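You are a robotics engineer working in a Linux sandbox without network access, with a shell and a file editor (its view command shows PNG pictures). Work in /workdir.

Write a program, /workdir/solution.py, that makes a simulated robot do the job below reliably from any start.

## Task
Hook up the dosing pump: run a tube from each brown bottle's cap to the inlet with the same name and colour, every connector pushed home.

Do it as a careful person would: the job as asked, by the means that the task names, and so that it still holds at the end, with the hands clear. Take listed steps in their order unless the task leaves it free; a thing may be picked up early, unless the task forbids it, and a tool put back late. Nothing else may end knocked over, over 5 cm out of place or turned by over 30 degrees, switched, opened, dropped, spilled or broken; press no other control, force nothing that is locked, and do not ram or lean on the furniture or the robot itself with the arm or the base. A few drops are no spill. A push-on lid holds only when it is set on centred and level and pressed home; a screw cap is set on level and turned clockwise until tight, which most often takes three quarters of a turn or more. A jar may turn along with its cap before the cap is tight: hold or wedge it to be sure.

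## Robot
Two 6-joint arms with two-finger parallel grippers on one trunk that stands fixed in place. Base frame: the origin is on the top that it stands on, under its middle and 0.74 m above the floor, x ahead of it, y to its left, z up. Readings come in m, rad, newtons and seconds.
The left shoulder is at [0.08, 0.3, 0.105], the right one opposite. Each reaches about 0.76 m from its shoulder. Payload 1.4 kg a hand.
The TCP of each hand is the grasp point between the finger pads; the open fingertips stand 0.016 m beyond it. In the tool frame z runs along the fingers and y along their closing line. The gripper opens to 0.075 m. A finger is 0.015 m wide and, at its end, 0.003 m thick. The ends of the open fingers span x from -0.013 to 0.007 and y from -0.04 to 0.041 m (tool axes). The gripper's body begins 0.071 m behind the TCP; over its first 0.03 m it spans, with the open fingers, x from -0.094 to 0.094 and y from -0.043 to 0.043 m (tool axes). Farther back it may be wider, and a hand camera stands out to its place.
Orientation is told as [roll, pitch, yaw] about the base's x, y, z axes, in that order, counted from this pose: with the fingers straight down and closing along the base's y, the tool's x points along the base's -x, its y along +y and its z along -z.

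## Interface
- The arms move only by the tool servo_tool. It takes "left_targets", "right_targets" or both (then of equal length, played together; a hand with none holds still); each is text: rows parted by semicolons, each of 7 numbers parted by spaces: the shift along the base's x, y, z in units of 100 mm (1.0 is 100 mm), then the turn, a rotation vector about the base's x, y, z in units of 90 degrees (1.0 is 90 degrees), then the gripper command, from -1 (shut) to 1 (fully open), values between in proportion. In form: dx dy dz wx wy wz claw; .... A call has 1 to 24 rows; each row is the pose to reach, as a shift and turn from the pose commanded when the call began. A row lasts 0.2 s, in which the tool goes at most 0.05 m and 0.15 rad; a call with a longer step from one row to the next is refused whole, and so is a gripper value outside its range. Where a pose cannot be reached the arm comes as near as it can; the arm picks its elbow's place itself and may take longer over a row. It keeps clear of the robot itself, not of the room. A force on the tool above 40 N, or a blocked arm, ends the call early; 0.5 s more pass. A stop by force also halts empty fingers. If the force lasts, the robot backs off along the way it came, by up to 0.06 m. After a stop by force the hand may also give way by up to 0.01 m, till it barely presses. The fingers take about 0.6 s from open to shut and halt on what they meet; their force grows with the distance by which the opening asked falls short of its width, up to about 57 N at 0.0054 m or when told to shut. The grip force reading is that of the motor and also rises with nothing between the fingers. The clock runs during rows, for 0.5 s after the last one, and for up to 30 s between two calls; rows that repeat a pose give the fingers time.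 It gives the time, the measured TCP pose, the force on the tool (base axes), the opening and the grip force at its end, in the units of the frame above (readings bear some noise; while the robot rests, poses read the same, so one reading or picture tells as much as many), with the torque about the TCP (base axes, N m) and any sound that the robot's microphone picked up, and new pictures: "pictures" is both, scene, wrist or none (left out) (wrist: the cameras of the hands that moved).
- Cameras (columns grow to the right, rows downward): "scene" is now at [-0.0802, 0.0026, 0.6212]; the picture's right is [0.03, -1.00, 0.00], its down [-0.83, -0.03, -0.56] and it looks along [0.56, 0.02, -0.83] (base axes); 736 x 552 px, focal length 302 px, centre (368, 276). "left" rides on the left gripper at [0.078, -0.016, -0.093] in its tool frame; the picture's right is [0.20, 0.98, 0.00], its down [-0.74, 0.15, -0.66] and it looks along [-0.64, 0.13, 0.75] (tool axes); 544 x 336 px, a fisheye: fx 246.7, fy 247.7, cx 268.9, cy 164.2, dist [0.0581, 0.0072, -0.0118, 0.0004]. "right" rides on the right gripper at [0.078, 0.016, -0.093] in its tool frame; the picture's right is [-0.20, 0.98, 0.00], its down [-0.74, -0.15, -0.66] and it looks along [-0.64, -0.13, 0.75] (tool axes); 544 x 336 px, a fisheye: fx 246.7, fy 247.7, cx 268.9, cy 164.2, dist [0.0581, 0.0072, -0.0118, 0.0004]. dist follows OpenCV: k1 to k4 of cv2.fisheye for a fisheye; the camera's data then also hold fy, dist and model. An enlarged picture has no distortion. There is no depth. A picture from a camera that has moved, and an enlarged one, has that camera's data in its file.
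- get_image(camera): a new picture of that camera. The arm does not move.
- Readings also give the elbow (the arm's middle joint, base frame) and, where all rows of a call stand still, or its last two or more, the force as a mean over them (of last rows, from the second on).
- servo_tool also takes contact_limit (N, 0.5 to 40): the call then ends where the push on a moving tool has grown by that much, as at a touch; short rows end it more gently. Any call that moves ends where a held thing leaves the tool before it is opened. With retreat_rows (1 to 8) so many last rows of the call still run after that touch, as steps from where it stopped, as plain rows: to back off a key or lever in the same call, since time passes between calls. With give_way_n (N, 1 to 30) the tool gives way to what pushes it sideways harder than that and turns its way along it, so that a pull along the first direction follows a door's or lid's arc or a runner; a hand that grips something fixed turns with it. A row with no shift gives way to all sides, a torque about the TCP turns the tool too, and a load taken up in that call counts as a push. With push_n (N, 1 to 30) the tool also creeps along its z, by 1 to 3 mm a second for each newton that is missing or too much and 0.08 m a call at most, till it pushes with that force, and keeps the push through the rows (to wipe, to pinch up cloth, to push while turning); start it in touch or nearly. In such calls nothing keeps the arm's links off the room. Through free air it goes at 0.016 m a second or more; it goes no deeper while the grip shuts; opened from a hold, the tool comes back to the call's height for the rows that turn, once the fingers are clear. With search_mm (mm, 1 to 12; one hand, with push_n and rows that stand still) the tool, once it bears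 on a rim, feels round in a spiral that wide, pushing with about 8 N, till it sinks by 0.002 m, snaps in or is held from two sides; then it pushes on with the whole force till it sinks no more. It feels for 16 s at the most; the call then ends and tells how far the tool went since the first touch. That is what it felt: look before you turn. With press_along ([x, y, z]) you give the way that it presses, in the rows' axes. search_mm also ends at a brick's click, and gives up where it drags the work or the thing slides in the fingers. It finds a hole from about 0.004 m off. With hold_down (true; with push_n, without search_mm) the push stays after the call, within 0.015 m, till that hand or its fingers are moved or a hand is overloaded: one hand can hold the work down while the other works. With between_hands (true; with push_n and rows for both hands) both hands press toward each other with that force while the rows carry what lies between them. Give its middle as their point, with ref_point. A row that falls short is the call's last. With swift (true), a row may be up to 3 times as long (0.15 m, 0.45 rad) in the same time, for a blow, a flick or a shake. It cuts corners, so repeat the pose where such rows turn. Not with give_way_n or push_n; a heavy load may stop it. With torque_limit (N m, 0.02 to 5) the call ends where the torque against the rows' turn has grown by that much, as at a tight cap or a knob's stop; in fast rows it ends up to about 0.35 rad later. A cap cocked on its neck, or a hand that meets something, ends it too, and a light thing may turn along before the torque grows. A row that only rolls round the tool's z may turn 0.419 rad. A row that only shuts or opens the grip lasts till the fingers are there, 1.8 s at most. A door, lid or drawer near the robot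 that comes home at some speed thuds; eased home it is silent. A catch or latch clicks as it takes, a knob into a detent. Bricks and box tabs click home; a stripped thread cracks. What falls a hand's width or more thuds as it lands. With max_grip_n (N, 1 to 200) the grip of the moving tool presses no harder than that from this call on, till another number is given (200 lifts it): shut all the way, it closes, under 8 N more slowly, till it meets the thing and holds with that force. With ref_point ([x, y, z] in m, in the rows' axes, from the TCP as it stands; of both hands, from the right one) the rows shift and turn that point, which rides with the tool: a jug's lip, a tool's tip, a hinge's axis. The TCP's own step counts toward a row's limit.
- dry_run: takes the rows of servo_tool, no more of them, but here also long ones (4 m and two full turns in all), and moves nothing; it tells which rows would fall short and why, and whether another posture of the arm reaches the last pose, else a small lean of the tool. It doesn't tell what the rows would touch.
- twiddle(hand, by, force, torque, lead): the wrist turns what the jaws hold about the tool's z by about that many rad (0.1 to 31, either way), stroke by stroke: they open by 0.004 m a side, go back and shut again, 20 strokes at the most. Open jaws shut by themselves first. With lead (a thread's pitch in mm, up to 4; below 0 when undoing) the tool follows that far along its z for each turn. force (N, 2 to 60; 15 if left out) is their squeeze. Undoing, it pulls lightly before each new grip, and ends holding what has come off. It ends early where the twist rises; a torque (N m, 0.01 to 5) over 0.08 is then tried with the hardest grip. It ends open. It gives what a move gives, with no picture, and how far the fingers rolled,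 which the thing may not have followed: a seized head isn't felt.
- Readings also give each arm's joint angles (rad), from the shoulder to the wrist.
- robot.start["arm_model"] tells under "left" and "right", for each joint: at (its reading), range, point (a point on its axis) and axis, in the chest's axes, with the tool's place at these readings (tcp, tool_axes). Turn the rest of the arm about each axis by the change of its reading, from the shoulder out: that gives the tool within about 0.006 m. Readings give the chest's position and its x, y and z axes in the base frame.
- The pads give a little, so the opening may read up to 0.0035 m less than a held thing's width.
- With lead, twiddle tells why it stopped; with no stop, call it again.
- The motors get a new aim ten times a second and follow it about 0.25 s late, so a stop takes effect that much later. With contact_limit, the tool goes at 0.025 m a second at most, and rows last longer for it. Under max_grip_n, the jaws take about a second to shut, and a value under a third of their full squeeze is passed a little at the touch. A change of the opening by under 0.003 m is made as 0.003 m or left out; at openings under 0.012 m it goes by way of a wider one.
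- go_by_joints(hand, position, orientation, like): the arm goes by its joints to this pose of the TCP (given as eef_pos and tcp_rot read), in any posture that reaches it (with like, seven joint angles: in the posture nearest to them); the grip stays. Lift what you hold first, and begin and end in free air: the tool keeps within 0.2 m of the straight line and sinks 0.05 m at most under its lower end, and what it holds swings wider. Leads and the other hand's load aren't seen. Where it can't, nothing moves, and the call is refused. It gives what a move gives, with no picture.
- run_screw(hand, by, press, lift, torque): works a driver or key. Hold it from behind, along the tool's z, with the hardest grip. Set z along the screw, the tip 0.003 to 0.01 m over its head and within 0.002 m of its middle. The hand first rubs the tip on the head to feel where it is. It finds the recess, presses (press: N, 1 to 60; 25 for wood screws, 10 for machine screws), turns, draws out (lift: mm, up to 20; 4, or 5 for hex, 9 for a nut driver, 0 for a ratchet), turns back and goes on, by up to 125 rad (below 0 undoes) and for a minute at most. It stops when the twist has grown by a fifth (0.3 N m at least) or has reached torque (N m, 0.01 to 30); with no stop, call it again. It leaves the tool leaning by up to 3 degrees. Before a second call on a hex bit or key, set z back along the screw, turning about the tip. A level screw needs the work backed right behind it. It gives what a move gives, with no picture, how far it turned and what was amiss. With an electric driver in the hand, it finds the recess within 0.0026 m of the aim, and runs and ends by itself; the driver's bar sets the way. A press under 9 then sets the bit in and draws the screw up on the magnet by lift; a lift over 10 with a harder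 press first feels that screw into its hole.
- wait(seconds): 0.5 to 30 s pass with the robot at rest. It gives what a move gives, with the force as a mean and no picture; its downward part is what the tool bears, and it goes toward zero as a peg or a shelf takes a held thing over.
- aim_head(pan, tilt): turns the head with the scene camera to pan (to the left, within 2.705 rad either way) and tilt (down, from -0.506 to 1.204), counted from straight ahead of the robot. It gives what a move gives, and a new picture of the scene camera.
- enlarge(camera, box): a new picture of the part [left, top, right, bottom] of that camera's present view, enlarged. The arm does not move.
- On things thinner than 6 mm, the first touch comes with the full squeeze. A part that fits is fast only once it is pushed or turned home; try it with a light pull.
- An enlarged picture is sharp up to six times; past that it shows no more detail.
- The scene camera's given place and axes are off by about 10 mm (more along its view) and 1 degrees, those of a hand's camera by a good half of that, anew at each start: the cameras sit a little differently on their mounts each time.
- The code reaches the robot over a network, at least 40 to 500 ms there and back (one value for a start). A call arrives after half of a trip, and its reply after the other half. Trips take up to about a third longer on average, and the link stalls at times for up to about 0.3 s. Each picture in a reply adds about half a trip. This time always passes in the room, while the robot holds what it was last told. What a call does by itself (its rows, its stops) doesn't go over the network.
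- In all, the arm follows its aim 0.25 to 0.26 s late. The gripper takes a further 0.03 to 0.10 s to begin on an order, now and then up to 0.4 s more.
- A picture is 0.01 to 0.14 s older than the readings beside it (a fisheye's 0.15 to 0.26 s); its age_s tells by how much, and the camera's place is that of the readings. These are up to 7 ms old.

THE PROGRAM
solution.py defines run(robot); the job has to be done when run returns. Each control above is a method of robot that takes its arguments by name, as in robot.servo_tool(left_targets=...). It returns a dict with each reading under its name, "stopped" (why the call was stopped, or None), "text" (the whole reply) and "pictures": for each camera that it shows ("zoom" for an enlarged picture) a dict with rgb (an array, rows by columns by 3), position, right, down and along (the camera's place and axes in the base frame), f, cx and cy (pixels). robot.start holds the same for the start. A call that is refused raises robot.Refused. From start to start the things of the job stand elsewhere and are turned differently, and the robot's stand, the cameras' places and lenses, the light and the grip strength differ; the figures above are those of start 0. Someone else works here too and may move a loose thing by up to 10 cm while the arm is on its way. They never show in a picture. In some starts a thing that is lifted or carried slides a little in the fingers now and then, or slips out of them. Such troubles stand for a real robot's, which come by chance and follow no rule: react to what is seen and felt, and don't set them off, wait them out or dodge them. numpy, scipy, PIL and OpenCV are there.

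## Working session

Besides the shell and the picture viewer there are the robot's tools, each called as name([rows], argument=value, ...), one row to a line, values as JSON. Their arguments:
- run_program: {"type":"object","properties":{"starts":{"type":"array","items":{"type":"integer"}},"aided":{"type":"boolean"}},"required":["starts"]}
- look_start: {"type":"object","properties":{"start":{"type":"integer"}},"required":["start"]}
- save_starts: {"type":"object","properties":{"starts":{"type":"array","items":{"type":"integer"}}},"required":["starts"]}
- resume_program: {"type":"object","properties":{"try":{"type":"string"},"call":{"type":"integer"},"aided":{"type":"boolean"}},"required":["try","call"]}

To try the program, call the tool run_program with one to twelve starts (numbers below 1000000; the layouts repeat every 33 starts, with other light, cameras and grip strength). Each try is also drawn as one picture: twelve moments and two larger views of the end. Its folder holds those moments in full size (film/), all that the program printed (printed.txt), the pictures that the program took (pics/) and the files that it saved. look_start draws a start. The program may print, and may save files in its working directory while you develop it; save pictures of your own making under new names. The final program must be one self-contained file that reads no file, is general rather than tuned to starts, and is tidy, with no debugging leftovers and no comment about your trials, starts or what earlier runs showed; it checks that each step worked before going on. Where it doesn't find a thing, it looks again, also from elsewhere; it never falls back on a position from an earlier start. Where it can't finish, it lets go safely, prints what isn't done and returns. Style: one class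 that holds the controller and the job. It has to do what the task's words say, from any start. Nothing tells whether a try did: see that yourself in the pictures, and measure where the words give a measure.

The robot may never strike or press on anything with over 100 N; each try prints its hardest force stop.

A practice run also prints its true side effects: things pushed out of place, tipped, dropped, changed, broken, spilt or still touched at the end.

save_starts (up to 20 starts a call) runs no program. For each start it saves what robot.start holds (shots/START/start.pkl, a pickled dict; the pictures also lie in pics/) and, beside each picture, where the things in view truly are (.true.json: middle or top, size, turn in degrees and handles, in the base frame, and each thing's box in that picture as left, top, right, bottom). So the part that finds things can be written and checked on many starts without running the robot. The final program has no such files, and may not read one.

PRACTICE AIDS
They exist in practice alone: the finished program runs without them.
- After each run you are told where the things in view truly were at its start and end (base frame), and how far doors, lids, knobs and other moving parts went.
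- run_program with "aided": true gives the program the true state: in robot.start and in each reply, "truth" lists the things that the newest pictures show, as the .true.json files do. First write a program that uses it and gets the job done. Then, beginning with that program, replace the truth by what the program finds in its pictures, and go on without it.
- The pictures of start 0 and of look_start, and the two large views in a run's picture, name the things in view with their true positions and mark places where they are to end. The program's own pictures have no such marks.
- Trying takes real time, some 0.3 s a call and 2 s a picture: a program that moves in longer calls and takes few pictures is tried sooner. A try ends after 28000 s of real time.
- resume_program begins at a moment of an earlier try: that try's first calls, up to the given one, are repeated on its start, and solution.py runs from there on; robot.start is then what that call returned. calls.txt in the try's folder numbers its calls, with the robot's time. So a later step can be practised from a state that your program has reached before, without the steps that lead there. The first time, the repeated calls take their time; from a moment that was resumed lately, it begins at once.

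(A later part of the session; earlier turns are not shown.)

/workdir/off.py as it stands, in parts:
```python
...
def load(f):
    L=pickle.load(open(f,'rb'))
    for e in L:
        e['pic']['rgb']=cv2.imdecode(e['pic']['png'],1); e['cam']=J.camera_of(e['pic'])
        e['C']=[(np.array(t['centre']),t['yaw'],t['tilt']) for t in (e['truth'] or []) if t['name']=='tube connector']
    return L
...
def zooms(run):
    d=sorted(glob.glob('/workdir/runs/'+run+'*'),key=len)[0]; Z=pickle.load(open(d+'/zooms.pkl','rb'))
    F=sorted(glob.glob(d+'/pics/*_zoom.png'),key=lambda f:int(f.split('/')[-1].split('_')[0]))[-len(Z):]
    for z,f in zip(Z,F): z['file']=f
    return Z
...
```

run_program(starts=[104,137,144,125,126,127,128,129,130,131,132,133], aided=true)

```text
start 104: the program ran to its end; ended at 1232 s after 814 calls; force stops 1, the hardest at 40 N; side effects: none; picture: runs/076_start104/film.png
truly, at the start (base frame, m): feed tube middle [0.448, 0.019, 0.003]; tube connector middle [0.436, -0.228, 0.006], turned -3.0 degrees; tube connector middle [0.46, 0.266, 0.006], turned 177.0 degrees; feed tube middle [0.392, 0.038, 0.003]; tube connector middle [0.393, -0.209, 0.006], turned 0.0 degrees; tube connector middle [0.393, 0.285, 0.006], turned -180.0 degrees; feed tube middle [0.372, 0.09, 0.003]; tube connector middle [0.353, -0.156, 0.006], turned -4.0 degrees; tube connector middle [0.389, 0.337, 0.006], turned 174.0 degrees; feed tube middle [0.317, 0.097, 0.003]; tube connector middle [0.31, -0.15, 0.006], turned -2.0 degrees; tube connector middle [0.324, 0.344, 0.006], turned 178.0 degrees; catch bottle middle [0.35, -0.383, 0.046], turned 90.0 degrees; marine feed bottle middle [0.225, 0.295, 0.055], turned 90.0 degrees;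 catch bottle middle [0.35, -0.467, 0.046], turned 90.0 degrees; violet feed bottle middle [0.225, 0.215, 0.055], turned 90.0 degrees
truly, at the end (base frame, m): feed tube middle [0.315, 0.216, 0.143]; tube connector middle [0.231, 0.122, 0.086], turned -57.0 degrees; tube connector middle [0.226, 0.295, 0.113], turned -71.0 degrees; feed tube middle [0.296, -0.048, 0.166]; tube connector middle [0.226, -0.195, 0.113], turned -28.0 degrees; tube connector middle [0.229, 0.073, 0.086], turned -71.0 degrees; feed tube middle [0.31, 0.106, 0.132]; tube connector middle [0.227, 0.023, 0.086], turned -77.0 degrees; tube connector middle [0.226, 0.215, 0.113], turned -71.0 degrees; feed tube middle [0.304, -0.095, 0.103]; tube connector middle [0.225, -0.115, 0.113], turned -87.0 degrees; tube connector middle [0.226, -0.027, 0.086], turned -70.0 degrees; square post middle [0.188, -0.445, 0.091], turned 90.0 degrees; scent card middle [0.325, 0.525, 0.033], turned 90.0 degrees; yellow divider middle [0.355, 0.525, 0.03], turned 90.0 degrees; filter stand base middle [0.25, -0.65, 0.012], turned 90.0 degrees
all tubes are hooked up

start 137: the program ran to its end; ended at 1138 s after 818 calls; force stops 0; side effects: none; picture: runs/076_start137/film.png
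truly, at the start (base frame, m): feed tube middle [0.448, 0.019, 0.003]; tube connector middle [0.436, -0.228, 0.006], turned -3.0 degrees; tube connector middle [0.46, 0.266, 0.006], turned 177.0 degrees; feed tube middle [0.392, 0.038, 0.003]; tube connector middle [0.393, -0.209, 0.006], turned 0.0 degrees; tube connector middle [0.393, 0.285, 0.006], turned -180.0 degrees; feed tube middle [0.372, 0.09, 0.003]; tube connector middle [0.353, -0.156, 0.006], turned -4.0 degrees; tube connector middle [0.389, 0.337, 0.006], turned 174.0 degrees; feed tube middle [0.317, 0.097, 0.003]; tube connector middle [0.31, -0.15, 0.006], turned -2.0 degrees; tube connector middle [0.324, 0.344, 0.006], turned 178.0 degrees; catch bottle middle [0.35, -0.383, 0.046], turned 90.0 degrees; marine feed bottle middle [0.225, 0.295, 0.055], turned 90.0 degrees; catch bottle middle [0.35, -0.467, 0.046], turned 90.0 degrees; violet feed bottle middle [0.225, 0.215, 0.055], turned 90.0 degrees
truly, at the end (base frame, m): feed tube middle [0.314, 0.22, 0.155]; tube connector middle [0.231, 0.123, 0.086], turned -59.0 degrees; tube connector middle [0.226, 0.295, 0.113], turned -71.0 degrees; feed tube middle [0.291, -0.043, 0.172]; tube connector middle [0.225, -0.195, 0.113], turned -38.0 degrees; tube connector middle [0.229, 0.073, 0.086], turned -42.0 degrees; feed tube middle [0.308, 0.106, 0.145]; tube connector middle [0.227, 0.023, 0.086], turned -87.0 degrees; tube connector middle [0.226, 0.215, 0.113], turned -71.0 degrees; feed tube middle [0.308, -0.08, 0.107]; tube connector middle [0.225, -0.115, 0.113], turned -68.0 degrees; tube connector middle [0.226, -0.027, 0.086], turned -50.0 degrees; square post middle [0.188, -0.445, 0.091], turned 90.0 degrees; scent card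 middle [0.325, 0.525, 0.033], turned 90.0 degrees; yellow divider middle [0.355, 0.525, 0.03], turned 90.0 degrees; grooved liner middle [0.21, 0.525, 0.02], turned 90.0 degrees
all tubes are hooked up

start 144: the program ran to its end; ended at 1347 s after 886 calls; force stops 1, the hardest at 40 N; side effects: none; picture: runs/076_start144/film.png
truly, at the start (base frame, m): feed tube middle [0.393, -0.063, 0.003]; tube connector middle [0.414, -0.309, 0.006], turned 5.0 degrees; tube connector middle [0.373, 0.183, 0.006], turned -175.0 degrees; feed tube middle [0.338, -0.008, 0.004]; tube connector middle [0.345, -0.255, 0.006], turned 0.0 degrees; tube connector middle [0.338, 0.239, 0.006], turned -179.0 degrees; feed tube middle [0.342, 0.087, 0.003]; tube connector middle [0.313, -0.158, 0.006], turned -5.0 degrees; tube connector middle [0.378, 0.331, 0.006], turned 173.0 degrees; feed tube middle [0.285, -0.024, 0.003]; tube connector middle [0.31, -0.27, 0.006], turned 6.0 degrees; tube connector middle [0.258, 0.222, 0.006], turned -174.0 degrees; catch bottle middle [0.3, -0.383, 0.046], turned 90.0 degrees; catch bottle middle [0.3, -0.467, 0.046], turned 90.0 degrees; marine feed bottle middle [0.175, 0.295, 0.055], turned 90.0 degrees; violet feed bottle middle [0.175, 0.215, 0.055], turned 90.0 degrees
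truly, at the end (base frame, m): feed tube middle [0.266, 0.227, 0.141]; tube connector middle [0.186, 0.119, 0.086], turned -59.0 degrees; tube connector middle [0.176, 0.295, 0.113], turned -66.0 degrees; feed tube middle [0.265, 0.117, 0.122]; tube connector middle [0.186, 0.019, 0.086], turned -78.0 degrees; tube connector middle [0.176, 0.215, 0.113], turned -86.0 degrees; feed tube middle [0.252, -0.058, 0.158]; tube connector middle [0.176, -0.195, 0.113], turned -84.0 degrees; tube connector middle [0.186, 0.069, 0.086], turned 8.0 degrees; feed tube middle [0.268, -0.08, 0.134]; tube connector middle [0.175, -0.115, 0.113], turned -79.0 degrees; tube connector middle [0.186, -0.031, 0.086], turned -55.0 degrees; scent card middle [0.275, 0.525, 0.033], turned 90.0 degrees; yellow divider middle [0.305, 0.525, 0.03], turned 90.0 degrees; yellow divider middle [0.335, 0.525, 0.03], turned 90.0 degrees; catch bottle middle [0.3, -0.467, 0.046], turned 90.0 degrees
the left hand has lost its connector
all tubes are hooked up

start 125: the program ran to its end; ended at 1314 s after 850 calls; force stops 0; side effects: none; picture: runs/076_start125/film.png
truly, at the start (base frame, m): feed tube middle [0.367, -0.023, 0.003]; tube connector middle [0.326, -0.266, 0.006], turned -10.0 degrees; tube connector middle [0.41, 0.221, 0.006], turned 170.0 degrees; feed tube middle [0.249, -0.022, 0.003]; tube connector middle [0.266, -0.268, 0.006], turned 5.0 degrees; tube connector middle [0.232, 0.225, 0.006], turned -176.0 degrees; feed tube middle [0.331, 0.093, 0.003]; tube connector middle [0.3, -0.152, 0.006], turned -2.0 degrees; tube connector middle [0.368, 0.337, 0.006], turned 171.0 degrees; feed tube middle [0.268, 0.038, 0.003]; tube connector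 middle [0.302, -0.207, 0.006], turned 17.0 degrees; tube connector middle [0.258, 0.284, 0.006], turned -179.0 degrees; catch bottle middle [0.3, -0.383, 0.046], turned 90.0 degrees; catch bottle middle [0.3, -0.467, 0.046], turned 90.0 degrees; marine feed bottle middle [0.175, 0.295, 0.055], turned 90.0 degrees; thumb nut middle [0.185, -0.385, 0.033], turned 90.0 degrees
truly, at the end (base frame, m): feed tube middle [0.284, 0.225, 0.149]; tube connector middle [0.227, 0.112, 0.086], turned -73.0 degrees; tube connector middle [0.176, 0.295, 0.113], turned -66.0 degrees; feed tube middle [0.27, -0.063, 0.107]; tube connector middle [0.176, -0.114, 0.113], turned -83.0 degrees; tube connector middle [0.193, -0.034, 0.086], turned 47.0 degrees; feed tube middle [0.27, -0.068, 0.152]; tube connector middle [0.176, -0.195, 0.113], turned -63.0 degrees; tube connector middle [0.216, 0.064, 0.086], turned -26.0 degrees; feed tube middle [0.271, 0.101, 0.141]; tube connector middle [0.205, 0.015, 0.086], turned -81.0 degrees; tube connector middle [0.176, 0.215, 0.113], turned -96.0 degrees; scent card middle [0.275, 0.525, 0.033], turned 90.0 degrees; yellow divider middle [0.305, 0.525, 0.03], turned 90.0 degrees; yellow divider middle [0.335, 0.525, 0.03], turned 90.0 degrees; catch bottle middle [0.3, -0.467, 0.046], turned 90.0 degrees
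all tubes are hooked up

start 126: the program ran to its end; ended at 1152 s after 830 calls; force stops 0; side effects: none; picture: runs/076_start126/film.png
truly, at the start (base frame, m): feed tube middle [0.47, 0.096, 0.003]; tube connector middle [0.471, -0.151, 0.006], turned 0.0 degrees; tube connector middle [0.471, 0.343, 0.006], turned -180.0 degrees; feed tube middle [0.418, -0.024, 0.003]; tube connector middle [0.432, -0.271, 0.006], turned 3.0 degrees; tube connector middle [0.405, 0.222, 0.006], turned -177.0 degrees; feed tube middle [0.391, 0.091, 0.003]; tube connector middle [0.412, -0.155, 0.006], turned 5.0 degrees; tube connector middle [0.37, 0.337, 0.006], turned -175.0 degrees; feed tube middle [0.322, 0.004, 0.003]; tube connector middle [0.316, -0.243, 0.006], turned -1.0 degrees; tube connector middle [0.326, 0.251, 0.006], turned 179.0 degrees; catch bottle middle [0.35, -0.383, 0.046], turned 90.0 degrees; marine feed bottle middle [0.225, 0.295, 0.055], turned 90.0 degrees; catch bottle middle [0.35, -0.467, 0.046], turned 90.0 degrees; violet feed bottle middle [0.225, 0.215, 0.055], turned 90.0 degrees
truly, at the end (base frame, m): feed tube middle [0.309, 0.217, 0.145]; tube connector middle [0.217, 0.127, 0.086], turned -60.0 degrees; tube connector middle [0.226, 0.295, 0.113], turned -67.0 degrees; feed tube middle [0.284, -0.041, 0.176]; tube connector middle [0.226, -0.195, 0.113], turned -30.0 degrees; tube connector middle [0.22, 0.077, 0.086], turned -67.0 degrees; feed tube middle [0.306, 0.103, 0.128]; tube connector middle [0.224, 0.027, 0.086], turned -89.0 degrees; tube connector middle [0.226, 0.215, 0.113], turned -67.0 degrees; feed tube middle [0.312, -0.08, 0.124]; tube connector middle [0.226, -0.115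, 0.113], turned -70.0 degrees; tube connector middle [0.228, -0.022, 0.086], turned -56.0 degrees; scent card middle [0.325, 0.525, 0.033], turned 90.0 degrees; yellow divider middle [0.355, 0.525, 0.03], turned 90.0 degrees; square post middle [0.188, -0.445, 0.091], turned 90.0 degrees; yellow divider middle [0.385, 0.525, 0.03], turned 90.0 degrees
all tubes are hooked up

start 127: the program ran to its end; ended at 1248 s after 802 calls; force stops 0; side effects: none; picture: runs/076_start127/film.png
truly, at the start (base frame, m): feed tube middle [0.39, -0.022, 0.003]; tube connector middle [0.415, -0.268, 0.006], turned 6.0 degrees; tube connector middle [0.371, 0.224, 0.006], turned -177.0 degrees; feed tube middle [0.296, -0.012, 0.003]; tube connector middle [0.305, -0.258, 0.006], turned 0.0 degrees; tube connector middle [0.268, 0.233, 0.006], turned -170.0 degrees; feed tube middle [0.248, 0.096, 0.003]; tube connector middle [0.239, -0.151, 0.006], turned -2.0 degrees; tube connector middle [0.257, 0.343, 0.006], turned 178.0 degrees; feed tube middle [0.277, 0.006, 0.004]; tube connector middle [0.253, -0.238, 0.006], turned 5.0 degrees; tube connector middle [0.352, 0.238, 0.006], turned 155.0 degrees; catch bottle middle [0.3, -0.383, 0.046], turned 90.0 degrees; catch bottle middle [0.3, -0.467, 0.046], turned 90.0 degrees; marine feed bottle middle [0.175, 0.295, 0.055], turned 90.0 degrees; violet feed bottle middle [0.175, 0.215, 0.055], turned 90.0 degrees
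truly, at the end (base frame, m): feed tube middle [0.261, 0.223, 0.144]; tube connector middle [0.173, 0.124, 0.086], turned -58.0 degrees; tube connector middle [0.176, 0.295, 0.113], turned -66.0 degrees; feed tube middle [0.242, -0.042, 0.156]; tube connector middle [0.176, -0.195, 0.113], turned -48.0 degrees; tube connector middle [0.169, 0.074, 0.086], turned -47.0 degrees; feed tube middle [0.247, -0.082, 0.11]; tube connector middle [0.175, -0.115, 0.113], turned -77.0 degrees; tube connector middle [0.162, -0.026, 0.086], turned -56.0 degrees; feed tube middle [0.253, 0.105, 0.124]; tube connector middle [0.165, 0.024, 0.086], turned -78.0 degrees; tube connector middle [0.176, 0.215, 0.113], turned -96.0 degrees; scent card middle [0.275, 0.525, 0.033], turned 90.0 degrees; yellow divider middle [0.305, 0.525, 0.03], turned 90.0 degrees; yellow divider middle [0.335, 0.525, 0.03], turned 90.0 degrees; catch bottle middle [0.3, -0.467, 0.046], turned 90.0 degrees
all tubes are hooked up

start 128: the program ran to its end; ended at 1046 s after 688 calls; force stops 0; side effects: feed tube a on the floor; feed tube b on the floor; picture: runs/076_start128/film.png
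truly, at the start (base frame, m): feed tube middle [0.423, 0.02, 0.003]; tube connector middle [0.423, -0.227, 0.006], turned 0.0 degrees; tube connector middle [0.424, 0.267, 0.006], turned 180.0 degrees; feed tube middle [0.338, 0.001, 0.003]; tube connector middle [0.339, -0.246, 0.006], turned -4.0 degrees; tube connector middle [0.328, 0.248, 0.006], turned -176.0 degrees; feed tube middle [0.337, 0.078, 0.004]; tube connector middle [0.296, -0.162, 0.006], turned -17.0 degrees; tube connector middle [0.371, 0.321, 0.006], turned 167.0 degrees; feed tube middle [0.298, 0.064, 0.003]; tube connector middle [0.273, -0.181, 0.006], turned -6.0 degrees; tube connector middle [0.318, 0.31, 0.006], turned 175.0 degrees; catch bottle middle [0.3, -0.383, 0.046], turned 90.0 degrees; catch bottle middle [0.3, -0.467, 0.046], turned 90.0 degrees; marine feed bottle middle [0.175, 0.295, 0.055], turned 90.0 degrees; violet feed bottle middle [0.175, 0.215, 0.055], turned 90.0 degrees
truly, at the end (base frame, m): feed tube middle [0.233, -0.043, 0.164]; tube connector middle [0.176, -0.194, 0.113], turned -36.0 degrees; tube connector middle [0.15, 0.073, 0.086], turned -68.0 degrees; feed tube middle [0.248, 0.106, 0.129]; tube connector middle [0.151, 0.023, 0.086], turned -76.0 degrees; tube connector middle [0.176, 0.215, 0.113], turned -88.0 degrees; feed tube middle [0.564, -0.007, -0.737]; tube connector middle [0.46, -0.225, -0.734], turned -14.0 degrees; feed tube middle [0.251, -0.071, 0.145]; tube connector middle [0.176, -0.115, 0.113], turned -76.0 degrees; tube connector middle [0.152, -0.027, 0.086], turned -68.0 degrees; scent card middle [0.275, 0.525, 0.033], turned 90.0 degrees; yellow divider middle [0.305, 0.525, 0.03], turned 90.0 degrees; yellow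 divider middle [0.335, 0.525, 0.03], turned 90.0 degrees; black divider middle [0.365, 0.525, 0.03], turned 90.0 degrees; catch bottle middle [0.3, -0.467, 0.046], turned 90.0 degrees
giving up: no end of the tube is within reach
not done: 1 of the four tubes are not hooked up

start 129: the program ran to its end; ended at 1395 s after 879 calls; force stops 1, the hardest at 40 N; side effects: none; picture: runs/076_start129/film.png
truly, at the start (base frame, m): feed tube middle [0.381, -0.011, 0.003]; tube connector middle [0.389, -0.256, 0.006], turned 5.0 degrees; tube connector middle [0.379, 0.235, 0.006], turned -175.0 degrees; feed tube middle [0.37, 0.102, 0.004]; tube connector middle [0.429, -0.137, 0.006], turned 18.0 degrees; tube connector middle [0.342, 0.347, 0.006], turned -178.0 degrees; feed tube middle [0.289, -0.03, 0.004]; tube connector middle [0.326, -0.273, 0.006], turned 7.0 degrees; tube connector middle [0.24, 0.212, 0.006], turned -170.0 degrees; feed tube middle [0.279, 0.069, 0.003]; tube connector middle [0.28, 0.315, 0.006], turned -176.0 degrees; catch bottle middle [0.3, -0.383, 0.046], turned 90.0 degrees; catch bottle middle [0.3, -0.467, 0.046], turned 90.0 degrees; marine feed bottle middle [0.175, 0.295, 0.055], turned 90.0 degrees; black divider middle [0.395, 0.525, 0.03], turned 90.0 degrees; violet feed bottle middle [0.175, 0.215, 0.055], turned 90.0 degrees
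truly, at the end (base frame, m): feed tube middle [0.251, 0.218, 0.148]; tube connector middle [0.15, 0.127, 0.086], turned -59.0 degrees; tube connector middle [0.176, 0.295, 0.113], turned -66.0 degrees; feed tube middle [0.235, -0.043, 0.153]; tube connector middle [0.176, -0.195, 0.113], turned -39.0 degrees; tube connector middle [0.151, 0.077, 0.086], turned -46.0 degrees; feed tube middle [0.245, 0.103, 0.125]; tube connector middle [0.151, 0.027, 0.086], turned -78.0 degrees; tube connector middle [0.176, 0.215, 0.113], turned -66.0 degrees; feed tube middle [0.252, -0.075, 0.128]; tube connector middle [0.176, -0.115, 0.113], turned -69.0 degrees; tube connector middle [0.152, -0.023, 0.086], turned -54.0 degrees; scent card middle [0.275, 0.525, 0.033], turned 90.0 degrees; yellow divider middle [0.305, 0.525, 0.03], turned 90.0 degrees; yellow divider middle [0.335, 0.525, 0.03], turned 90.0 degrees; black divider middle [0.365, 0.525, 0.03], turned 90.0 degrees
all tubes are hooked up

start 130: the program ran to its end; ended at 1034 s after 785 calls; force stops 0; side effects: none; picture: runs/076_start130/film.png
truly, at the start (base frame, m): feed tube middle [0.402, 0.001, 0.003]; tube connector middle [0.42, -0.245, 0.006], turned 4.0 degrees; tube connector middle [0.385, 0.248, 0.006], turned -176.0 degrees; feed tube middle [0.376, 0.055, 0.003]; tube connector middle [0.4, -0.191, 0.006], turned 5.0 degrees; tube connector middle [0.353, 0.301, 0.006], turned -175.0 degrees; feed tube middle [0.339, 0.083, 0.003]; tube connector middle [0.362, -0.163, 0.006], turned 5.0 degrees; tube connector middle [0.316, 0.329, 0.006], turned -175.0 degrees; feed tube middle [0.264, -0.012, 0.003]; tube connector middle [0.238, -0.258, 0.006],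 turned -6.0 degrees; tube connector middle [0.289, 0.234, 0.006], turned 174.0 degrees; catch bottle middle [0.3, -0.383, 0.046], turned 90.0 degrees; catch bottle middle [0.3, -0.467, 0.046], turned 90.0 degrees; marine feed bottle middle [0.175, 0.295, 0.055], turned 90.0 degrees; violet feed bottle middle [0.175, 0.215, 0.055], turned 90.0 degrees
truly, at the end (base frame, m): feed tube middle [0.239, 0.208, 0.159]; tube connector middle [0.131, 0.121, 0.086], turned -47.0 degrees; tube connector middle [0.176, 0.295, 0.113], turned -67.0 degrees; feed tube middle [0.227, -0.046, 0.155]; tube connector middle [0.176, -0.195, 0.113], turned -27.0 degrees; tube connector middle [0.134, 0.071, 0.086], turned -67.0 degrees; feed tube middle [0.236, 0.091, 0.138]; tube connector middle [0.138, 0.021, 0.086], turned -77.0 degrees; tube connector middle [0.176, 0.215, 0.113], turned -97.0 degrees; feed tube middle [0.246, -0.076, 0.133]; tube connector middle [0.176, -0.115, 0.113], turned -77.0 degrees; tube connector middle [0.141, -0.028, 0.086], turned -56.0 degrees; scent card middle [0.275, 0.525, 0.033], turned 90.0 degrees; yellow divider middle [0.305, 0.525, 0.03], turned 90.0 degrees; catch bottle middle [0.3, -0.467, 0.046], turned 90.0 degrees; yellow divider middle [0.335, 0.525, 0.03], turned 90.0 degrees
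all tubes are hooked up

start 131: the program ran to its end; ended at 2175 s after 1812 calls; force stops 1, the hardest at 124 N; side effects: none; picture: runs/076_start131/film.png
truly, at the start (base frame, m): feed tube middle [0.306, -0.033, 0.003]; tube connector middle [0.244, -0.27, 0.006], turned -10.0 degrees; tube connector middle [0.372, 0.203, 0.006], turned 170.0 degrees; feed tube middle [0.309, -0.026, 0.004]; tube connector middle [0.36, -0.268, 0.006], turned 11.0 degrees; tube connector middle [0.25, 0.214, 0.006], turned -167.0 degrees; feed tube middle [0.334, 0.037, 0.004]; tube connector middle [0.336, -0.206, 0.006], turned -9.0 degrees; tube connector middle [0.334, 0.28, 0.006], turned 168.0 degrees; feed tube middle [0.248, 0.048, 0.003]; tube connector middle [0.247, -0.199, 0.006], turned -4.0 degrees; tube connector middle [0.24, 0.294, 0.006], turned -178.0 degrees; catch bottle middle [0.3, -0.383, 0.046], turned 90.0 degrees; catch bottle middle [0.3, -0.467, 0.046], turned 90.0 degrees; marine feed bottle middle [0.175, 0.295, 0.055], turned 90.0 degrees; violet feed bottle middle [0.175, 0.215, 0.055], turned 90.0 degrees
truly, at the end (base frame, m): feed tube middle [0.252, -0.05, 0.097]; tube connector middle [0.175, -0.115, 0.113], turned -68.0 degrees; tube connector middle [0.175, -0.025, 0.086], turned -56.0 degrees; feed tube middle [0.356, 0.176, 0.044]; tube connector middle [0.176, 0.215, 0.113], turned -95.0 degrees; feed tube middle [0.245, 0.141, 0.101]; tube connector middle [0.176, 0.025, 0.089], turned -79.0 degrees; tube connector middle [0.321, 0.271, 0.018], turned 109.0 degrees; feed tube middle [0.248, -0.05, 0.156]; tube connector middle [0.176, -0.195, 0.113], turned -39.0 degrees; tube connector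 middle [0.175, 0.075, 0.086], turned -46.0 degrees; scent card middle [0.275, 0.525, 0.033], turned 90.0 degrees; yellow divider middle [0.305, 0.525, 0.03], turned 90.0 degrees; yellow divider middle [0.335, 0.525, 0.03], turned 90.0 degrees; catch bottle middle [0.3, -0.467, 0.046], turned 90.0 degrees; black divider middle [0.365, 0.525, 0.03], turned 90.0 degrees
nector is not where it was seen
the connector is not where it was seen
the connector is not where it was seen
the connector is not where it was seen
the connector is not where it was seen
the connector is not where it was seen
the connector is not where it was seen
the connector is not where it was seen
the connector is not where it was seen
the connector is not where it was seen
the connector is not where it was seen
the connector is not where it was seen
the connector is not where it was seen
the connector is not where it was seen
the connector is not where it was seen
the connector is not where it was seen
the connector is not where it was seen
the connector is not where it was seen
the connector is not where it was seen
the connector is not where it was seen
the connector is not where it was seen
the connector is not where it was seen
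the connector is not where it was seen
the connector is not where it was seen
the connector is not where it was seen
the connector is not where it was seen
the connector is not where it was seen
the connector is not where it was seen
the connector is not where it was seen
the connector is not where it was seen
the connector is not where it was seen
the connector is not where it was seen
the connector is not where it was seen
the connector is not where it was seen
the connector is not where it was seen
the connector is not where it was seen
the connector is not where it was seen
the connector is not where it was seen
the connector is not where it was seen
the connector is not where it was seen
the connector is not where it was seen
the connector is not where it was seen
the connector is not where it was seen
the connector is not where it was seen
the connector is not where it was seen
the connector is not where it was seen
the connector is not where it was seen
the connector is not where it was seen
the connector is not where it was seen
the connector is not where it was seen
the connector is not where it was seen
the connector is not where it was seen
the connector is not where it was seen
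the connector is not where it was seen
the connector is not where it was seen
the connector is not where it was seen
the connector is not where it was seen
the connector is not where it was seen
the connector is not where it was seen
the connector is not where it was seen
the connector is not where it was seen
the connector is not where it was seen
giving up: too many attempts have failed
not done: 1 of the four tubes are not hooked up

start 132: the program ran to its end; ended at 1182 s after 812 calls; force stops 0; side effects: none; picture: runs/076_start132/film.png
truly, at the start (base frame, m): feed tube middle [0.398, 0.099, 0.003]; tube connector middle [0.41, -0.148, 0.006], turned 3.0 degrees; tube connector middle [0.387, 0.345, 0.006], turned -177.0 degrees; feed tube middle [0.255, -0.028, 0.004]; tube connector middle [0.269, -0.275, 0.006], turned 2.0 degrees; tube connector middle [0.227, 0.217, 0.006], turned -170.0 degrees; feed tube middle [0.317, 0.08, 0.003]; tube connector middle [0.321, -0.167, 0.006], turned 1.0 degrees; tube connector middle [0.312, 0.327, 0.006], turned -179.0 degrees; feed tube middle [0.251, 0.049, 0.003]; tube connector middle [0.232, -0.197, 0.006], turned -5.0 degrees; tube connector middle [0.271, 0.295, 0.006], turned 176.0 degrees; catch bottle middle [0.3, -0.383, 0.046], turned 90.0 degrees; catch bottle middle [0.3, -0.467, 0.046], turned 90.0 degrees; marine feed bottle middle [0.175, 0.295, 0.055], turned 90.0 degrees; black divider middle [0.395, 0.525, 0.03], turned 90.0 degrees
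truly, at the end (base frame, m): feed tube middle [0.263, 0.214, 0.154]; tube connector middle [0.178, 0.124, 0.086], turned -59.0 degrees; tube connector middle [0.176, 0.295, 0.113], turned -68.0 degrees; feed tube middle [0.263, -0.06, 0.147]; tube connector middle [0.175, -0.115, 0.113], turned -80.0 degrees; tube connector middle [0.178, -0.026, 0.086], turned -68.0 degrees; feed tube middle [0.249, -0.061, 0.159]; tube connector middle [0.176, -0.195, 0.113], turned -49.0 degrees; tube connector middle [0.178, 0.074, 0.086], turned -48.0 degrees; feed tube middle [0.256, 0.095, 0.135]; tube connector middle [0.177, 0.024, 0.086], turned -89.0 degrees; tube connector middle [0.176, 0.215, 0.113], turned -98.0 degrees; scent card middle [0.275, 0.525, 0.033], turned 90.0 degrees; yellow divider middle [0.305, 0.525, 0.03], turned 90.0 degrees; yellow divider middle [0.335, 0.525, 0.03], turned 90.0 degrees; black divider middle [0.365, 0.525, 0.03], turned 90.0 degrees
all tubes are hooked up

start 133: the program ran to its end; ended at 1148 s after 796 calls; force stops 0; side effects: none; picture: runs/076_start133/film.png
truly, at the start (base frame, m): feed tube middle [0.395, 0.08, 0.003]; tube connector middle [0.391, -0.167, 0.006], turned -1.0 degrees; tube connector middle [0.401, 0.327, 0.006], turned 179.0 degrees; feed tube middle [0.34, 0.017, 0.004]; tube connector middle [0.344, -0.229, 0.006], turned -1.0 degrees; tube connector middle [0.305, 0.26, 0.006], turned -165.0 degrees; feed tube middle [0.337, 0.082, 0.003]; tube connector middle [0.305, -0.163, 0.006], turned -7.0 degrees; tube connector middle [0.373, 0.325, 0.006], turned 169.0 degrees; feed tube middle [0.272, -0.016, 0.003]; tube connector middle [0.293, -0.262, 0.006],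 turned 5.0 degrees; tube connector middle [0.25, 0.23, 0.006], turned -175.0 degrees; catch bottle middle [0.3, -0.383, 0.046], turned 90.0 degrees; catch bottle middle [0.3, -0.467, 0.046], turned 90.0 degrees; marine feed bottle middle [0.175, 0.295, 0.055], turned 90.0 degrees; thumb nut middle [0.185, -0.385, 0.033], turned 90.0 degrees
truly, at the end (base frame, m): feed tube middle [0.251, 0.209, 0.146]; tube connector middle [0.153, 0.123, 0.086], turned -59.0 degrees; tube connector middle [0.175, 0.295, 0.113], turned -66.0 degrees; feed tube middle [0.257, 0.115, 0.129]; tube connector middle [0.167, 0.025, 0.086], turned -79.0 degrees; tube connector middle [0.176, 0.215, 0.113], turned -86.0 degrees; feed tube middle [0.243, -0.056, 0.152]; tube connector middle [0.176, -0.195, 0.113], turned -39.0 degrees; tube connector middle [0.16, 0.074, 0.086], turned -46.0 degrees; feed tube middle [0.26, -0.094, 0.13]; tube connector middle [0.175, -0.116, 0.113], turned -79.0 degrees; tube connector middle [0.175, -0.024, 0.086], turned -65.0 degrees; scent card middle [0.275, 0.525, 0.033], turned 90.0 degrees; yellow divider middle [0.305, 0.525, 0.03], turned 90.0 degrees; yellow divider middle [0.335, 0.525, 0.03], turned 90.0 degrees; black divider middle [0.365, 0.525, 0.03], turned 90.0 degrees
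all tubes are hooked up
```

```bash
cd /workdir; python3 sm.py 076 1300 | sed -e 's/ inlet/ i/g; s/ cap/ c/g; s/left/L/g; s/right/R/g; s/ push OK//g; s/ [0-9]*° S[lr] [0-9]*°//g' | cut -c1-700 | grep -v '^$'; grep -n "SAY\|STOP\|TXT heard.*\(pop\|thud\)" runs/076_start131/log.txt | cut -c1-200 | head -20
```

```text
076_start104 t=1231 Pl lay Pr [l i az180 17°]207 [r c az160 15°]247 Pl lay lay lay Pr [r i az170 26° push STOP(the force on the t)@398 OK]402 [l c az180 15°]440 Pr lay Pl [l i az180 18°]582 [r c az220 20°]617 Pl lay lay Pr [r i az190 25° F@749]770 [l c az180 7° F@789]806 "all tubes are hooked up"@814
076_start125 t=1312 Pr F@88 lay Pl Sl "pump moved (42.0 -15.1) (1.9 -10.7) [([0.217, 0.038, 0.039], 77.0)]"@193 [l i az200 27°]234 [r c az170 22° F@252]282 Pl lay Pr [r i az170 25°]428 [l c az150 10° F@446]465 Pl lay Pr [l i az220 15°]613 [r c az190 14°]653 Pr lay Pl [r i az180 29°]802 [l c az180 1° F@820]842 "all tubes are hooked up"@850
076_start126 t=1151 Pl lay Pr [l i az190 25°]216 [r c az180 10°]256 Pl lay lay Pr [r i az160 18°]407 [l c az180 17°]442 Pr lay Pl [l i az180 17° F@559]597 [r c az220 16°]636 Pl lay Pr [r i az190 21°]786 [l c az180 16°]822 "all tubes are hooked up"@830
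076_start127 t=1247 Pl lay Pr [l i az190 25°]197 [r c az170 17°]238 Pr lay Pl [r i az170 20°]378 [l c az150 9° F@396]416 Pr lay Pl [l i az200 16° F@537]559 [r c az200 14°]597 Pr lay Pl 61° Sl -1° [r i az190 24°]752 [l c az180 -1° F@773]794 "all tubes are hooked up"@802
076_start128 t=1046 BLIND@13 BLIND@43 Pr lay lay Pl [l i az180 11°]209 [r c az170 17°]264 Pl heard:thud,@292 lay Pr [r i az170 26°]402 [l c az160 9° F@420]440 "search ['(464.5 280.3)', '(454.8 -226.2)', '(453.5 256.0)']"@466 Pr lay Pl [l i az180 12°]588 [r c az210 12° F@606 push]662 "search []"@688 "giving up: no end of the tube is within reach"@688 "not done: 1 of the four tubes are not hooked up"@688
076_start129 t=1393 Pl lay lay Pr [l i az190 19° push STOP(the force on the t)@212 OK]215 [r c az180 14°]259 Pl lay lay Pr [r i az170 18°]430 [l c az180 14°]473 Pl lay lay Pr Sl 17° [l i az200 18°]639 [r c az210 6° F@660]682 Pr lay Pl [r i az190 23°]834 [l c az180 5° F@852]871 "all tubes are hooked up"@879
076_start130 t=1034 Pl lay Pr [l i az190 18°]193 [r c az170 18°]232 Pl lay Pr short@340 [r i az170 23°]383 [l c az150 9° F@402]426 Pl lay Pr [l i az180 11° F@549]564 [r c az220 9°]599 Pl lay Pr [r i az200 23°]741 [l c az180 2° F@763]777 "all tubes are hooked up"@785
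076_start131 t=2175 Pr lay Pl [l i az190 20°]216 [r c az180 15°]252 Pl lay lay lay lay Pr STOP(the force on the t)@331 heard:thud@331 "stopped in row 11 (R hand): the force on the tool passed its limit at 124 N (the readings are from after the stop); the commanded pose is now the measured one"@331 [r i az170 27°]420 [l c az150 10° F@438]454 "search ['(439.3 34.2)', '(249.0 -198.4)', '(244.1 306.4)']"@480 Pl F@499 lay F@506 lay lay lay PUTl@524 "search ['(336.5 283.0)', '(249.0 -198.3)', '(243.3 304.9)']"@552 Pr lay Pl [l i az200 23°]675 [r c az210 11°]715 Pl "the connector is not where it was seen"@732 MISS@732 Pl "the connector is not where it was seen"@746 MISS@746 Pl "the connector is not
076_start132 t=1182 Pr lay lay Pl [l i az180 17° push]222 [r c az170 15°]259 Pl lay lay Pr [r i az160 20°]413 [l c az150 7° F@431]449 Pl lay Pr [l i az200 22°]598 [r c az200 11°]632 Pl lay Pr [r i az190 24°]768 [l c az180 8° F@789]804 "all tubes are hooked up"@812
076_start133 t=1147 Pl lay lay lay Pr [l i az180 20°]217 [r c az170 16° F@235]255 Pl lay Pr [r i az170 22°]395 [l c az160 6° F@413]431 Pl lay Pr [l i az200 20°]575 [r c az210 9°]613 Pl lay Pr [r i az190 24°]751 [l c az180 7° F@772]788 "all tubes are hooked up"@796
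076_start137 t=1137 Pl lay Pr [l i az200 24°]195 [r c az180 17°]232 Pl lay Pr [r i az160 24°]401 [l c az180 14°]438 Pr lay Pl [l i az210 21°]596 [r c az210 19°]629 Pr lay Pl [r i az190 27°]775 [l c az180 12°]810 "all tubes are hooked up"@818
076_start144 t=1346 Pr lay lay lay lay Pl [l i az190 20° push push STOP(the force on the t)@234 OK]238 [r c az170 19°]276 Pl lay Pr STOP(the held thing lef)@381 "the L hand has lost its connector"@382 lay Pl [r i az170 26°]465 [l c az160 11° F@485]504 Pl lay Pr [l i az210 22° F@624]645 [r c az210 9° F@663]686 Pr lay Pl [r i az190 23°]833 [l c az180 4° F@851]878 "all tubes are hooked up"@886
109: 331   504 STOP stopped in row 11 (right hand): the force on the tool passed its limit at 124 N (the readings are from after the stop); the commanded pose i
110: 331   504    TXT heard: thud
111: 331   504 SAY stopped in row 11 (right hand): the force on the tool passed its limit at 124 N (the readings are from after the stop); the commanded pose is now the measured one
175: 480   704 SAY search ['(439.3 34.2)', '(249.0 -198.4)', '(244.1 306.4)']
196: 552   866 SAY search ['(336.5 283.0)', '(249.0 -198.3)', '(243.3 304.9)']
273: 732  1109 SAY the connector is not where it was seen
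280: 746  1122 SAY the connector is not where it was seen
287: 760  1136 SAY the connector is not where it was seen
294: 774  1149 SAY the connector is not where it was seen
301: 788  1162 SAY the connector is not where it was seen
308: 802  1176 SAY the connector is not where it was seen
315: 816  1189 SAY the connector is not where it was seen
322: 830  1202 SAY the connector is not where it was seen
329: 844  1216 SAY the connector is not where it was seen
336: 858  1229 SAY the connector is not where it was seen
343: 872  1243 SAY the connector is not where it was seen
350: 886  1256 SAY the connector is not where it was seen
357: 900  1270 SAY the connector is not where it was seen
364: 914  1283 SAY the connector is not where it was seen
371: 928  1296 SAY the connector is not where it was seen
```

View /workdir/runs/076_start131/film.png

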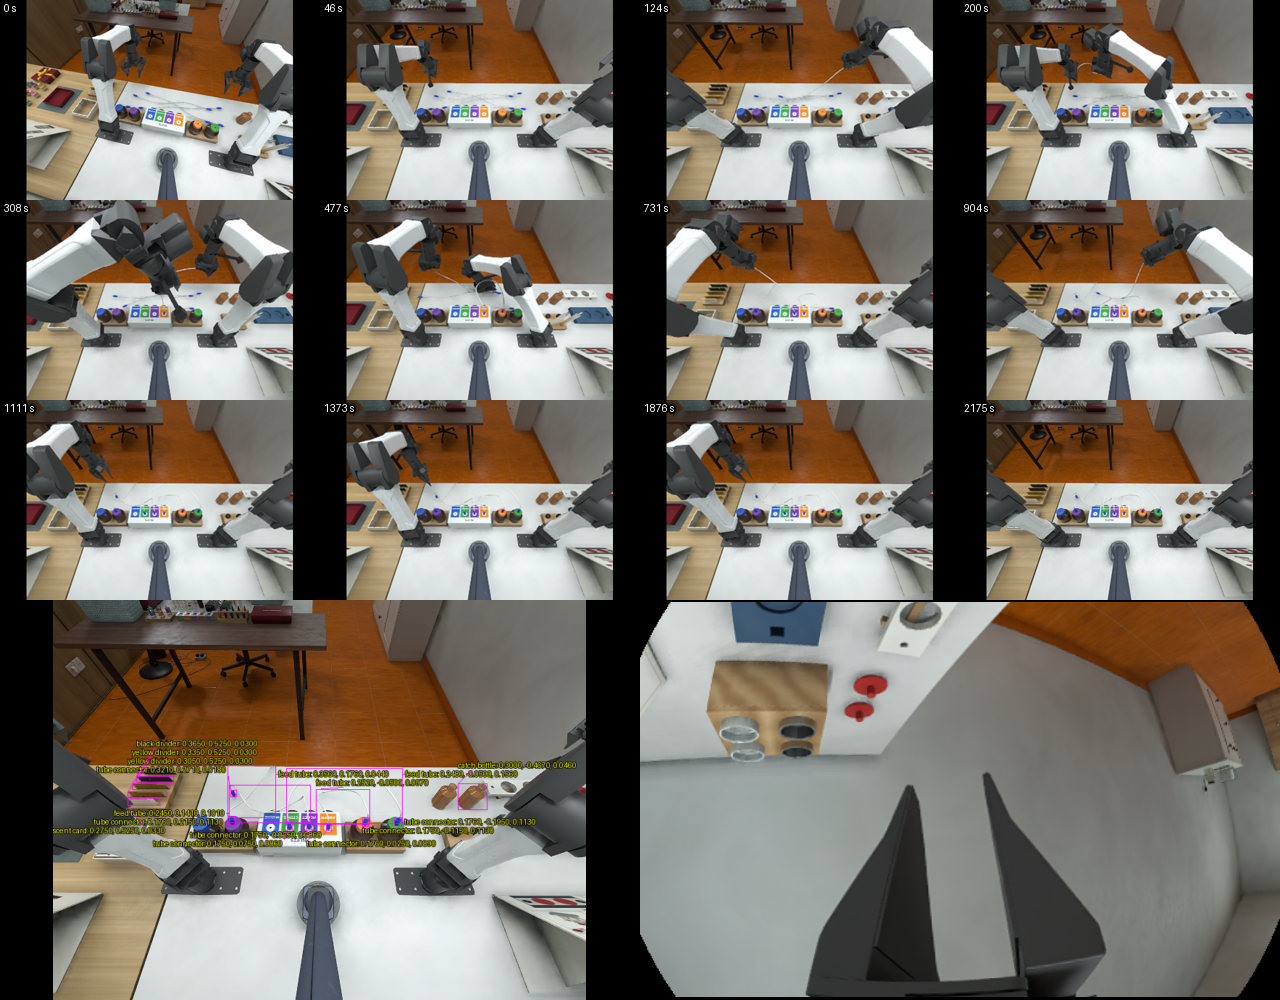

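```bash
cd /workdir; sed -n 84,135p runs/076_start131/log.txt | cut -c1-260; sed -n 325,335p runs/076_start131/calls.txt | cut -c1-200; sed -n 1,45p src/6_pick.py | sed -n 36,45p; sed -n 45,82p src/6_pick.py
```

```text
 252   346     press 1 tip (-1.3 -0.7 -9.1) F [0.9 0.  0.2] rot [-0.2 -0.3  0.2]
 252   346   insert True
 258   355   pump (-0.2 0.0) (0.8 -0.0) []
 260   355 open [] 6
 260   355 --- step 6
 262   355 survey (244.7 302.2)90/0.9/r20 (265.8 217.3)118/0.9/r17 (340.8 293.6)83/1.0/r90 (249.0 -198.3)-94/1.0/r22 (342.3 -207.0)-91/1.0/r34 (362.0 -263.0)-78/1.0/r42
 262   355 pick left (265.8 217.3 6.1) True score 0.0108 open 0.023 roll 0.00 room 17.3
 272   370   closing; apex off (-0.2 0.9 -1.1) z 2.5 F [-0.6  0.7  0. ]
 276   376   -> True w 0.0104
 276   376 --- step 7
 283   401 lay_out left (388.4 -120.0)
 284   401 survey (249.0 -198.3)-94/1.0/r21 *(363.5 -131.2)-93/0.9/r12 *(373.6 -104.2)-93/0.7/r5 (244.7 302.2)90/0.9/r20 (340.8 293.6)83/1.0/r90
 290   423 lay_out left (398.8 -120.0)
 291   423 survey (249.0 -198.3)-94/1.0/r22 (365.2 -130.5)-91/0.9/r12 *(374.7 -103.3)-94/0.7/r5 (244.7 302.2)90/0.9/r20 (340.8 293.6)83/1.0/r90
 297   444 lay_out left (408.4 -120.0)
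 298   444 survey (249.0 -198.3)-94/1.0/r22 (365.0 -130.6)-93/0.9/r12 *(374.8 -103.4)-94/0.7/r5 (244.7 302.2)90/0.9/r20 (340.8 293.6)83/1.0/r90
 304   466 lay_out left (413.4 -120.0)
 305   466 survey (249.0 -198.4)-94/1.0/r21 (364.7 -130.4)-93/0.9/r12 *(374.7 -103.4)-93/0.7/r5 (244.7 302.2)90/0.9/r20 (340.8 293.6)83/1.0/r90
 305   466 pick right (374.7 -103.4 6.0) True score 0.0108 open 0.023 roll 0.00 room 5.4
 321   486   closing; apex off (-1.1 0.7 -0.2) z 2.1 F [-0.9 -1.6 -0.4]
 325   492   -> True w 0.0115
 328   499   span 0.450 [ 0.3 -0.3  0. ] [ 0.7 -1.   0. ]
 329   500   span 0.450 [ 0.5 -0.9  0.4] [ 0.1 -0.2 -1.1]
 330   501 share True
 330   501 --- step 8
 331   504 STOP stopped in row 11 (right hand): the force on the tool passed its limit at 124 N (the readings are from after the stop); the commanded pose i
 331   504    TXT heard: thud
 331   504 SAY stopped in row 11 (right hand): the force on the tool passed its limit at 124 N (the readings are from after the stop); the commanded pose is now the measured one
 331   504 --- step 9
 334   509   inspect right True ('(-0.1 2.4 12.5)', 53.5, 0.7, 0.79) w 0.0107
 334   509 swing right 22 (453.4 -199.3 0.4)
 339   517     bear_down True from (0.3 0.9 46.7) to (-0.7 0.3 30.3) F [-0.5 -0.7  2.4]
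 346   525     felt 4 from (462.2 -199.7 2.1) to (452.9 -199.8 1.6) level -0.8 F [2.4 0.4 0.4]
 358   539   inspect right True ('(-1.4 2.0 12.1)', 27.4, 0.1, 0.94) w 0.0104
 358   539 --- step 10
 362   548   inspect left True ('(3.8 -1.5 13.3)', 62.7, 0.0, 0.96) w 0.0104
 362   548 swing left 11 (452.0 305.6 -0.3)
 366   555     bear_down True from (-1.5 -0.3 42.4) to (4.1 -0.3 27.4) F [0.2 0.  4.1]
 373   564     felt 4 from (459.1 306.4 2.0) to (450.2 306.0 1.9) level -4.4 F [ 2.9 -0.4  0.2]
 386   579   inspect left True ('(-2.4 -2.0 17.5)', 10.2, 0.5, 0.98) w 0.0104
 386   579 --- step 11
 387   579   pump (0.0 0.0) (0.0 0.0) [([0.182, 0.05, 0.039], 90.0)]
 391   588 plug right inlet (177.7 27.1 78.0) az 170
 394   592   inspect right True ('(-1.6 1.5 12.5)', 27.7, 0.0, 0.9) w 0.0104
 396   594   sight right inlet guess (175.0 34.4 78.4) ('(-7.6 6.2 8.5)', [-0.9, -2.0])
 398   596   sight right inlet guess (166.8 39.2 86.8) ('(-0.6 1.1 -0.6)', [-0.8, -2.1])
 401   598   sight right inlet guess (166.0 39.7 86.3) ('(2.1 -0.4 0.6)', [-0.9, -2.0])
 401   598     tip-hole (5.1 -1.2 6.1) true (181.0 24.0 102.0) yaw -78.0 tilt 3
 403   601     bear_down True from (-2.8 0.2 16.1) to (-1.8 1.7 8.5) F [-1.4  1.3  4.6]
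 404   601   sight right inlet guess (168.0 39.1 86.9) ('(-0.6 0.4 -1.1)', [-0.9, -2.0])
 404   601   aligned; tip moved (0.6 0.1 -0.9) tip-hole (5.8 0.2 0.1) q [ 1.38  0.26  1.57  1.26 -0.49  1.55] true (183.0 25.0 95.0) yaw -78.0 tilt 3
 409   606   sight right inlet guess (167.4 39.5 85.8) ('(-1.1 0.7 0.5)', [-0.8, -2.0])
325 491.8 s servo_tool
326 493.4 s servo_tool
327 495.1 s servo_tool
328 499.0 s servo_tool
329 500.3 s servo_tool
330 501.4 s servo_tool
331 504.2 s servo_tool
332 507.0 s servo_tool
333 509.0 s servo_tool
334 509.1 s enlarge
335 511.0 s servo_tool
        seen = [c for c in self.lying_connectors(self.hand_view(hand, guess, 0.06), guess[2], 0.005) if c["fit"] > 0.5]

        def misfit(candidate):
            offset = (candidate["middle"] - connector["middle"]) * FLAT
            turned = np.linalg.norm(np.cross(candidate["axis"], connector["axis"]))
            rest = sum(min(self.nearest(self.lying, c["middle"] - offset)[1] / 0.005, 2.0) ** 2 for c in seen)
            return (np.linalg.norm(offset - self.bias[hand] * FLAT) / 0.012) ** 2 + (turned / 0.2) ** 2 + rest

        return min((c for c in seen if self.nearest([c], guess)[1] < 0.03), key=misfit, default=None)


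    def approach(self, hand, connector, proper):
        """Comes down over a connector till the hand sees it; if it lies another way, the hand rises to turn."""
        for _ in range(2):
            grasp = self.best_grasp(hand, connector, proper)
            if not grasp:
                break
            place, R = self.grasp_pose(connector, grasp)
            place = place + self.bias[hand]
            self.opening[hand] = 0.0
            self.go({hand: [self.reach(hand, place + z * UP, R, FINGER_APEX) for z in (TRAVEL_HEIGHT, 0.09)]})
            self.opening[hand] = 0.035
            for offset in ((0.0, 0.0, 0.07), (0.025, 0.0, 0.05), (0.0, 0.0, 0.035)):
                self.go({hand: [self.reach(hand, place + offset, R, FINGER_APEX)]}, rest=1)
                seen = self.recognise(hand, connector)
                if seen:
                    break
            if not seen or seen["axis"] @ connector["axis"] > 0.85:
                return seen
            connector["axis"] = seen["axis"]
            self.rise([hand])
        return None

    def pick(self, hand, connector, proper=True):
        """Takes a connector from the bench; tells whether it did."""
        seen = self.approach(hand, connector, proper)
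        grasp = seen and self.best_grasp(hand, dict(connector, axis=seen["axis"]), proper)
        self.misses.append(connector)
        if not grasp:
            self.say("the connector is not where it was seen")
            return False
        self.opening[hand] = grasp["opening"]
        for height in (0.03, 0.016):
            place, R = self.grasp_pose(seen, grasp)
            self.settle(hand, place + height * UP, R, FINGER_APEX, 0.002)
            cam = self.hand_view(hand, seen["middle"], 0.03)
            closer, gap = self.nearest([c for c in self.lying_connectors(cam, seen["middle"][2], 0.004)
                                        if c["fit"] > 0.6 and c["axis"] @ seen["axis"] > 0.8], seen["middle"])
```

```bash
cd /workdir; cat zm.py; grep -h -B1 " share " runs/07[2356]_start*/log.txt runs/06[5-9]_start*/log.txt runs/07[01]_start*/log.txt 2>/dev/null | grep -v '^--' | awk '/span/{s=$4; next} {print s, $4}' | sort | uniq -c | awk '{printf "%s:%s×%s  ", $2,$3,$1}'; ls runs/076_start131/pics | wc -l; python3 - <<'E'
import pickle
Z=pickle.load(open('/workdir/runs/076_start131/zooms.pkl','rb'))
print([(i,z['n'],z['h']) for i,z in enumerate(Z) if 255<z['n']<365])
E
```

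```text
# zm.py run cols n1 n2 ...: montage of the program's zoom pictures
import sys,glob
from PIL import Image,ImageDraw
d='runs/'+sys.argv[1]; cols=int(sys.argv[2]); fs=[glob.glob(d+'/pics/%03d_*.png'%int(a))[0] for a in sys.argv[3:]]
w=1500//cols; h=int(w*0.75)
M=Image.new('RGB',(w*cols,h*((len(fs)+cols-1)//cols)))
for i,f in enumerate(fs):
    im=Image.open(f).convert('RGB'); im.thumbnail((w,h)) if im.size[0]>w or im.size[1]>h else None
    ImageDraw.Draw(im).text((3,3),f.split('/')[-1][:3],fill='red'); M.paste(im,(i%cols*w,i//cols*h))
M.save('v/a.png')
0.450:True×1  0.464:True×1  0.466:True×1  0.469:True×2  0.470:True×1  0.471:True×5  0.472:True×4  0.473:True×7  0.474:True×6  0.475:True×8  0.476:True×3  0.477:True×2  0.478:True×11  0.479:True×9  0.480:True×17  0.481:True×9  0.482:True×25  0.483:True×13  0.484:True×17  0.485:True×10  0.486:True×13  0.487:True×12  0.488:True×3  0.489:True×8  0.490:True×4  0.491:True×5  0.492:True×4  0.493:True×5  0.494:True×5  0.495:True×2  1512
[(42, 258, 'scene'), (43, 259, 'scene'), (44, 260, 'scene'), (45, 261, 'scene'), (46, 262, 'scene'), (47, 265, 'left'), (48, 267, 'left'), (49, 269, 'left'), (50, 284, 'scene'), (51, 291, 'scene'), (52, 298, 'scene'), (53, 305, 'scene'), (54, 309, 'right'), (55, 311, 'right'), (56, 314, 'right'), (57, 317, 'right'), (58, 334, 'right'), (59, 358, 'right'), (60, 362, 'left')]
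```

```bash
cd /workdir; ls runs/076_start131/pics | sed -n 88,124p | tr '\n' ' '; python3 - <<'E'
import glob
fs=sorted(glob.glob('/workdir/runs/076_start131/pics/*.png'))
print([f.split('/')[-1] for f in fs[44:70]])
E
```

```text
1032_zoom.png 1035_zoom.json 1035_zoom.png 1036_zoom.json 1036_zoom.png 1037_zoom.json 1037_zoom.png 1038_zoom.json 1038_zoom.png 1039_zoom.json 1039_zoom.png 1042_zoom.json 1042_zoom.png 1044_zoom.json 1044_zoom.png 1046_zoom.json 1046_zoom.png 1049_zoom.json 1049_zoom.png 1050_zoom.json 1050_zoom.png 1051_zoom.json 1051_zoom.png 1052_zoom.json 1052_zoom.png 1053_zoom.json 1053_zoom.png 1056_zoom.json 1056_zoom.png 1058_zoom.json 1058_zoom.png 1060_zoom.json 1060_zoom.png 1063_zoom.json 1063_zoom.png 1064_zoom.json 1064_zoom.png ['1035_zoom.png', '1036_zoom.png', '1037_zoom.png', '1038_zoom.png', '1039_zoom.png', '1042_zoom.png', '1044_zoom.png', '1046_zoom.png', '1049_zoom.png', '1050_zoom.png', '1051_zoom.png', '1052_zoom.png', '1053_zoom.png', '1056_zoom.png', '1058_zoom.png', '1060_zoom.png', '1063_zoom.png', '1064_zoom.png', '1065_zoom.png', '1066_zoom.png', '1067_zoom.png', '1071_zoom.png', '1073_zoom.png', '1075_zoom.png', '1078_zoom.png', '1079_zoom.png']
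```

```bash
cd /workdir; python3 zm.py 076_start131 3 262 284 291 305 311 317
```

```text
Traceback (most recent call last):
  File "/workdir/zm.py", line 4, in <module>
    d='runs/'+sys.argv[1]; cols=int(sys.argv[2]); fs=[glob.glob(d+'/pics/%03d_*.png'%int(a))[0] for a in sys.argv[3:]]
                                                      ~~~~~~~~~~~~~~~~~~~~~~~~~~~~~~~~~~~~~~^^^
IndexError: list index out of range
```

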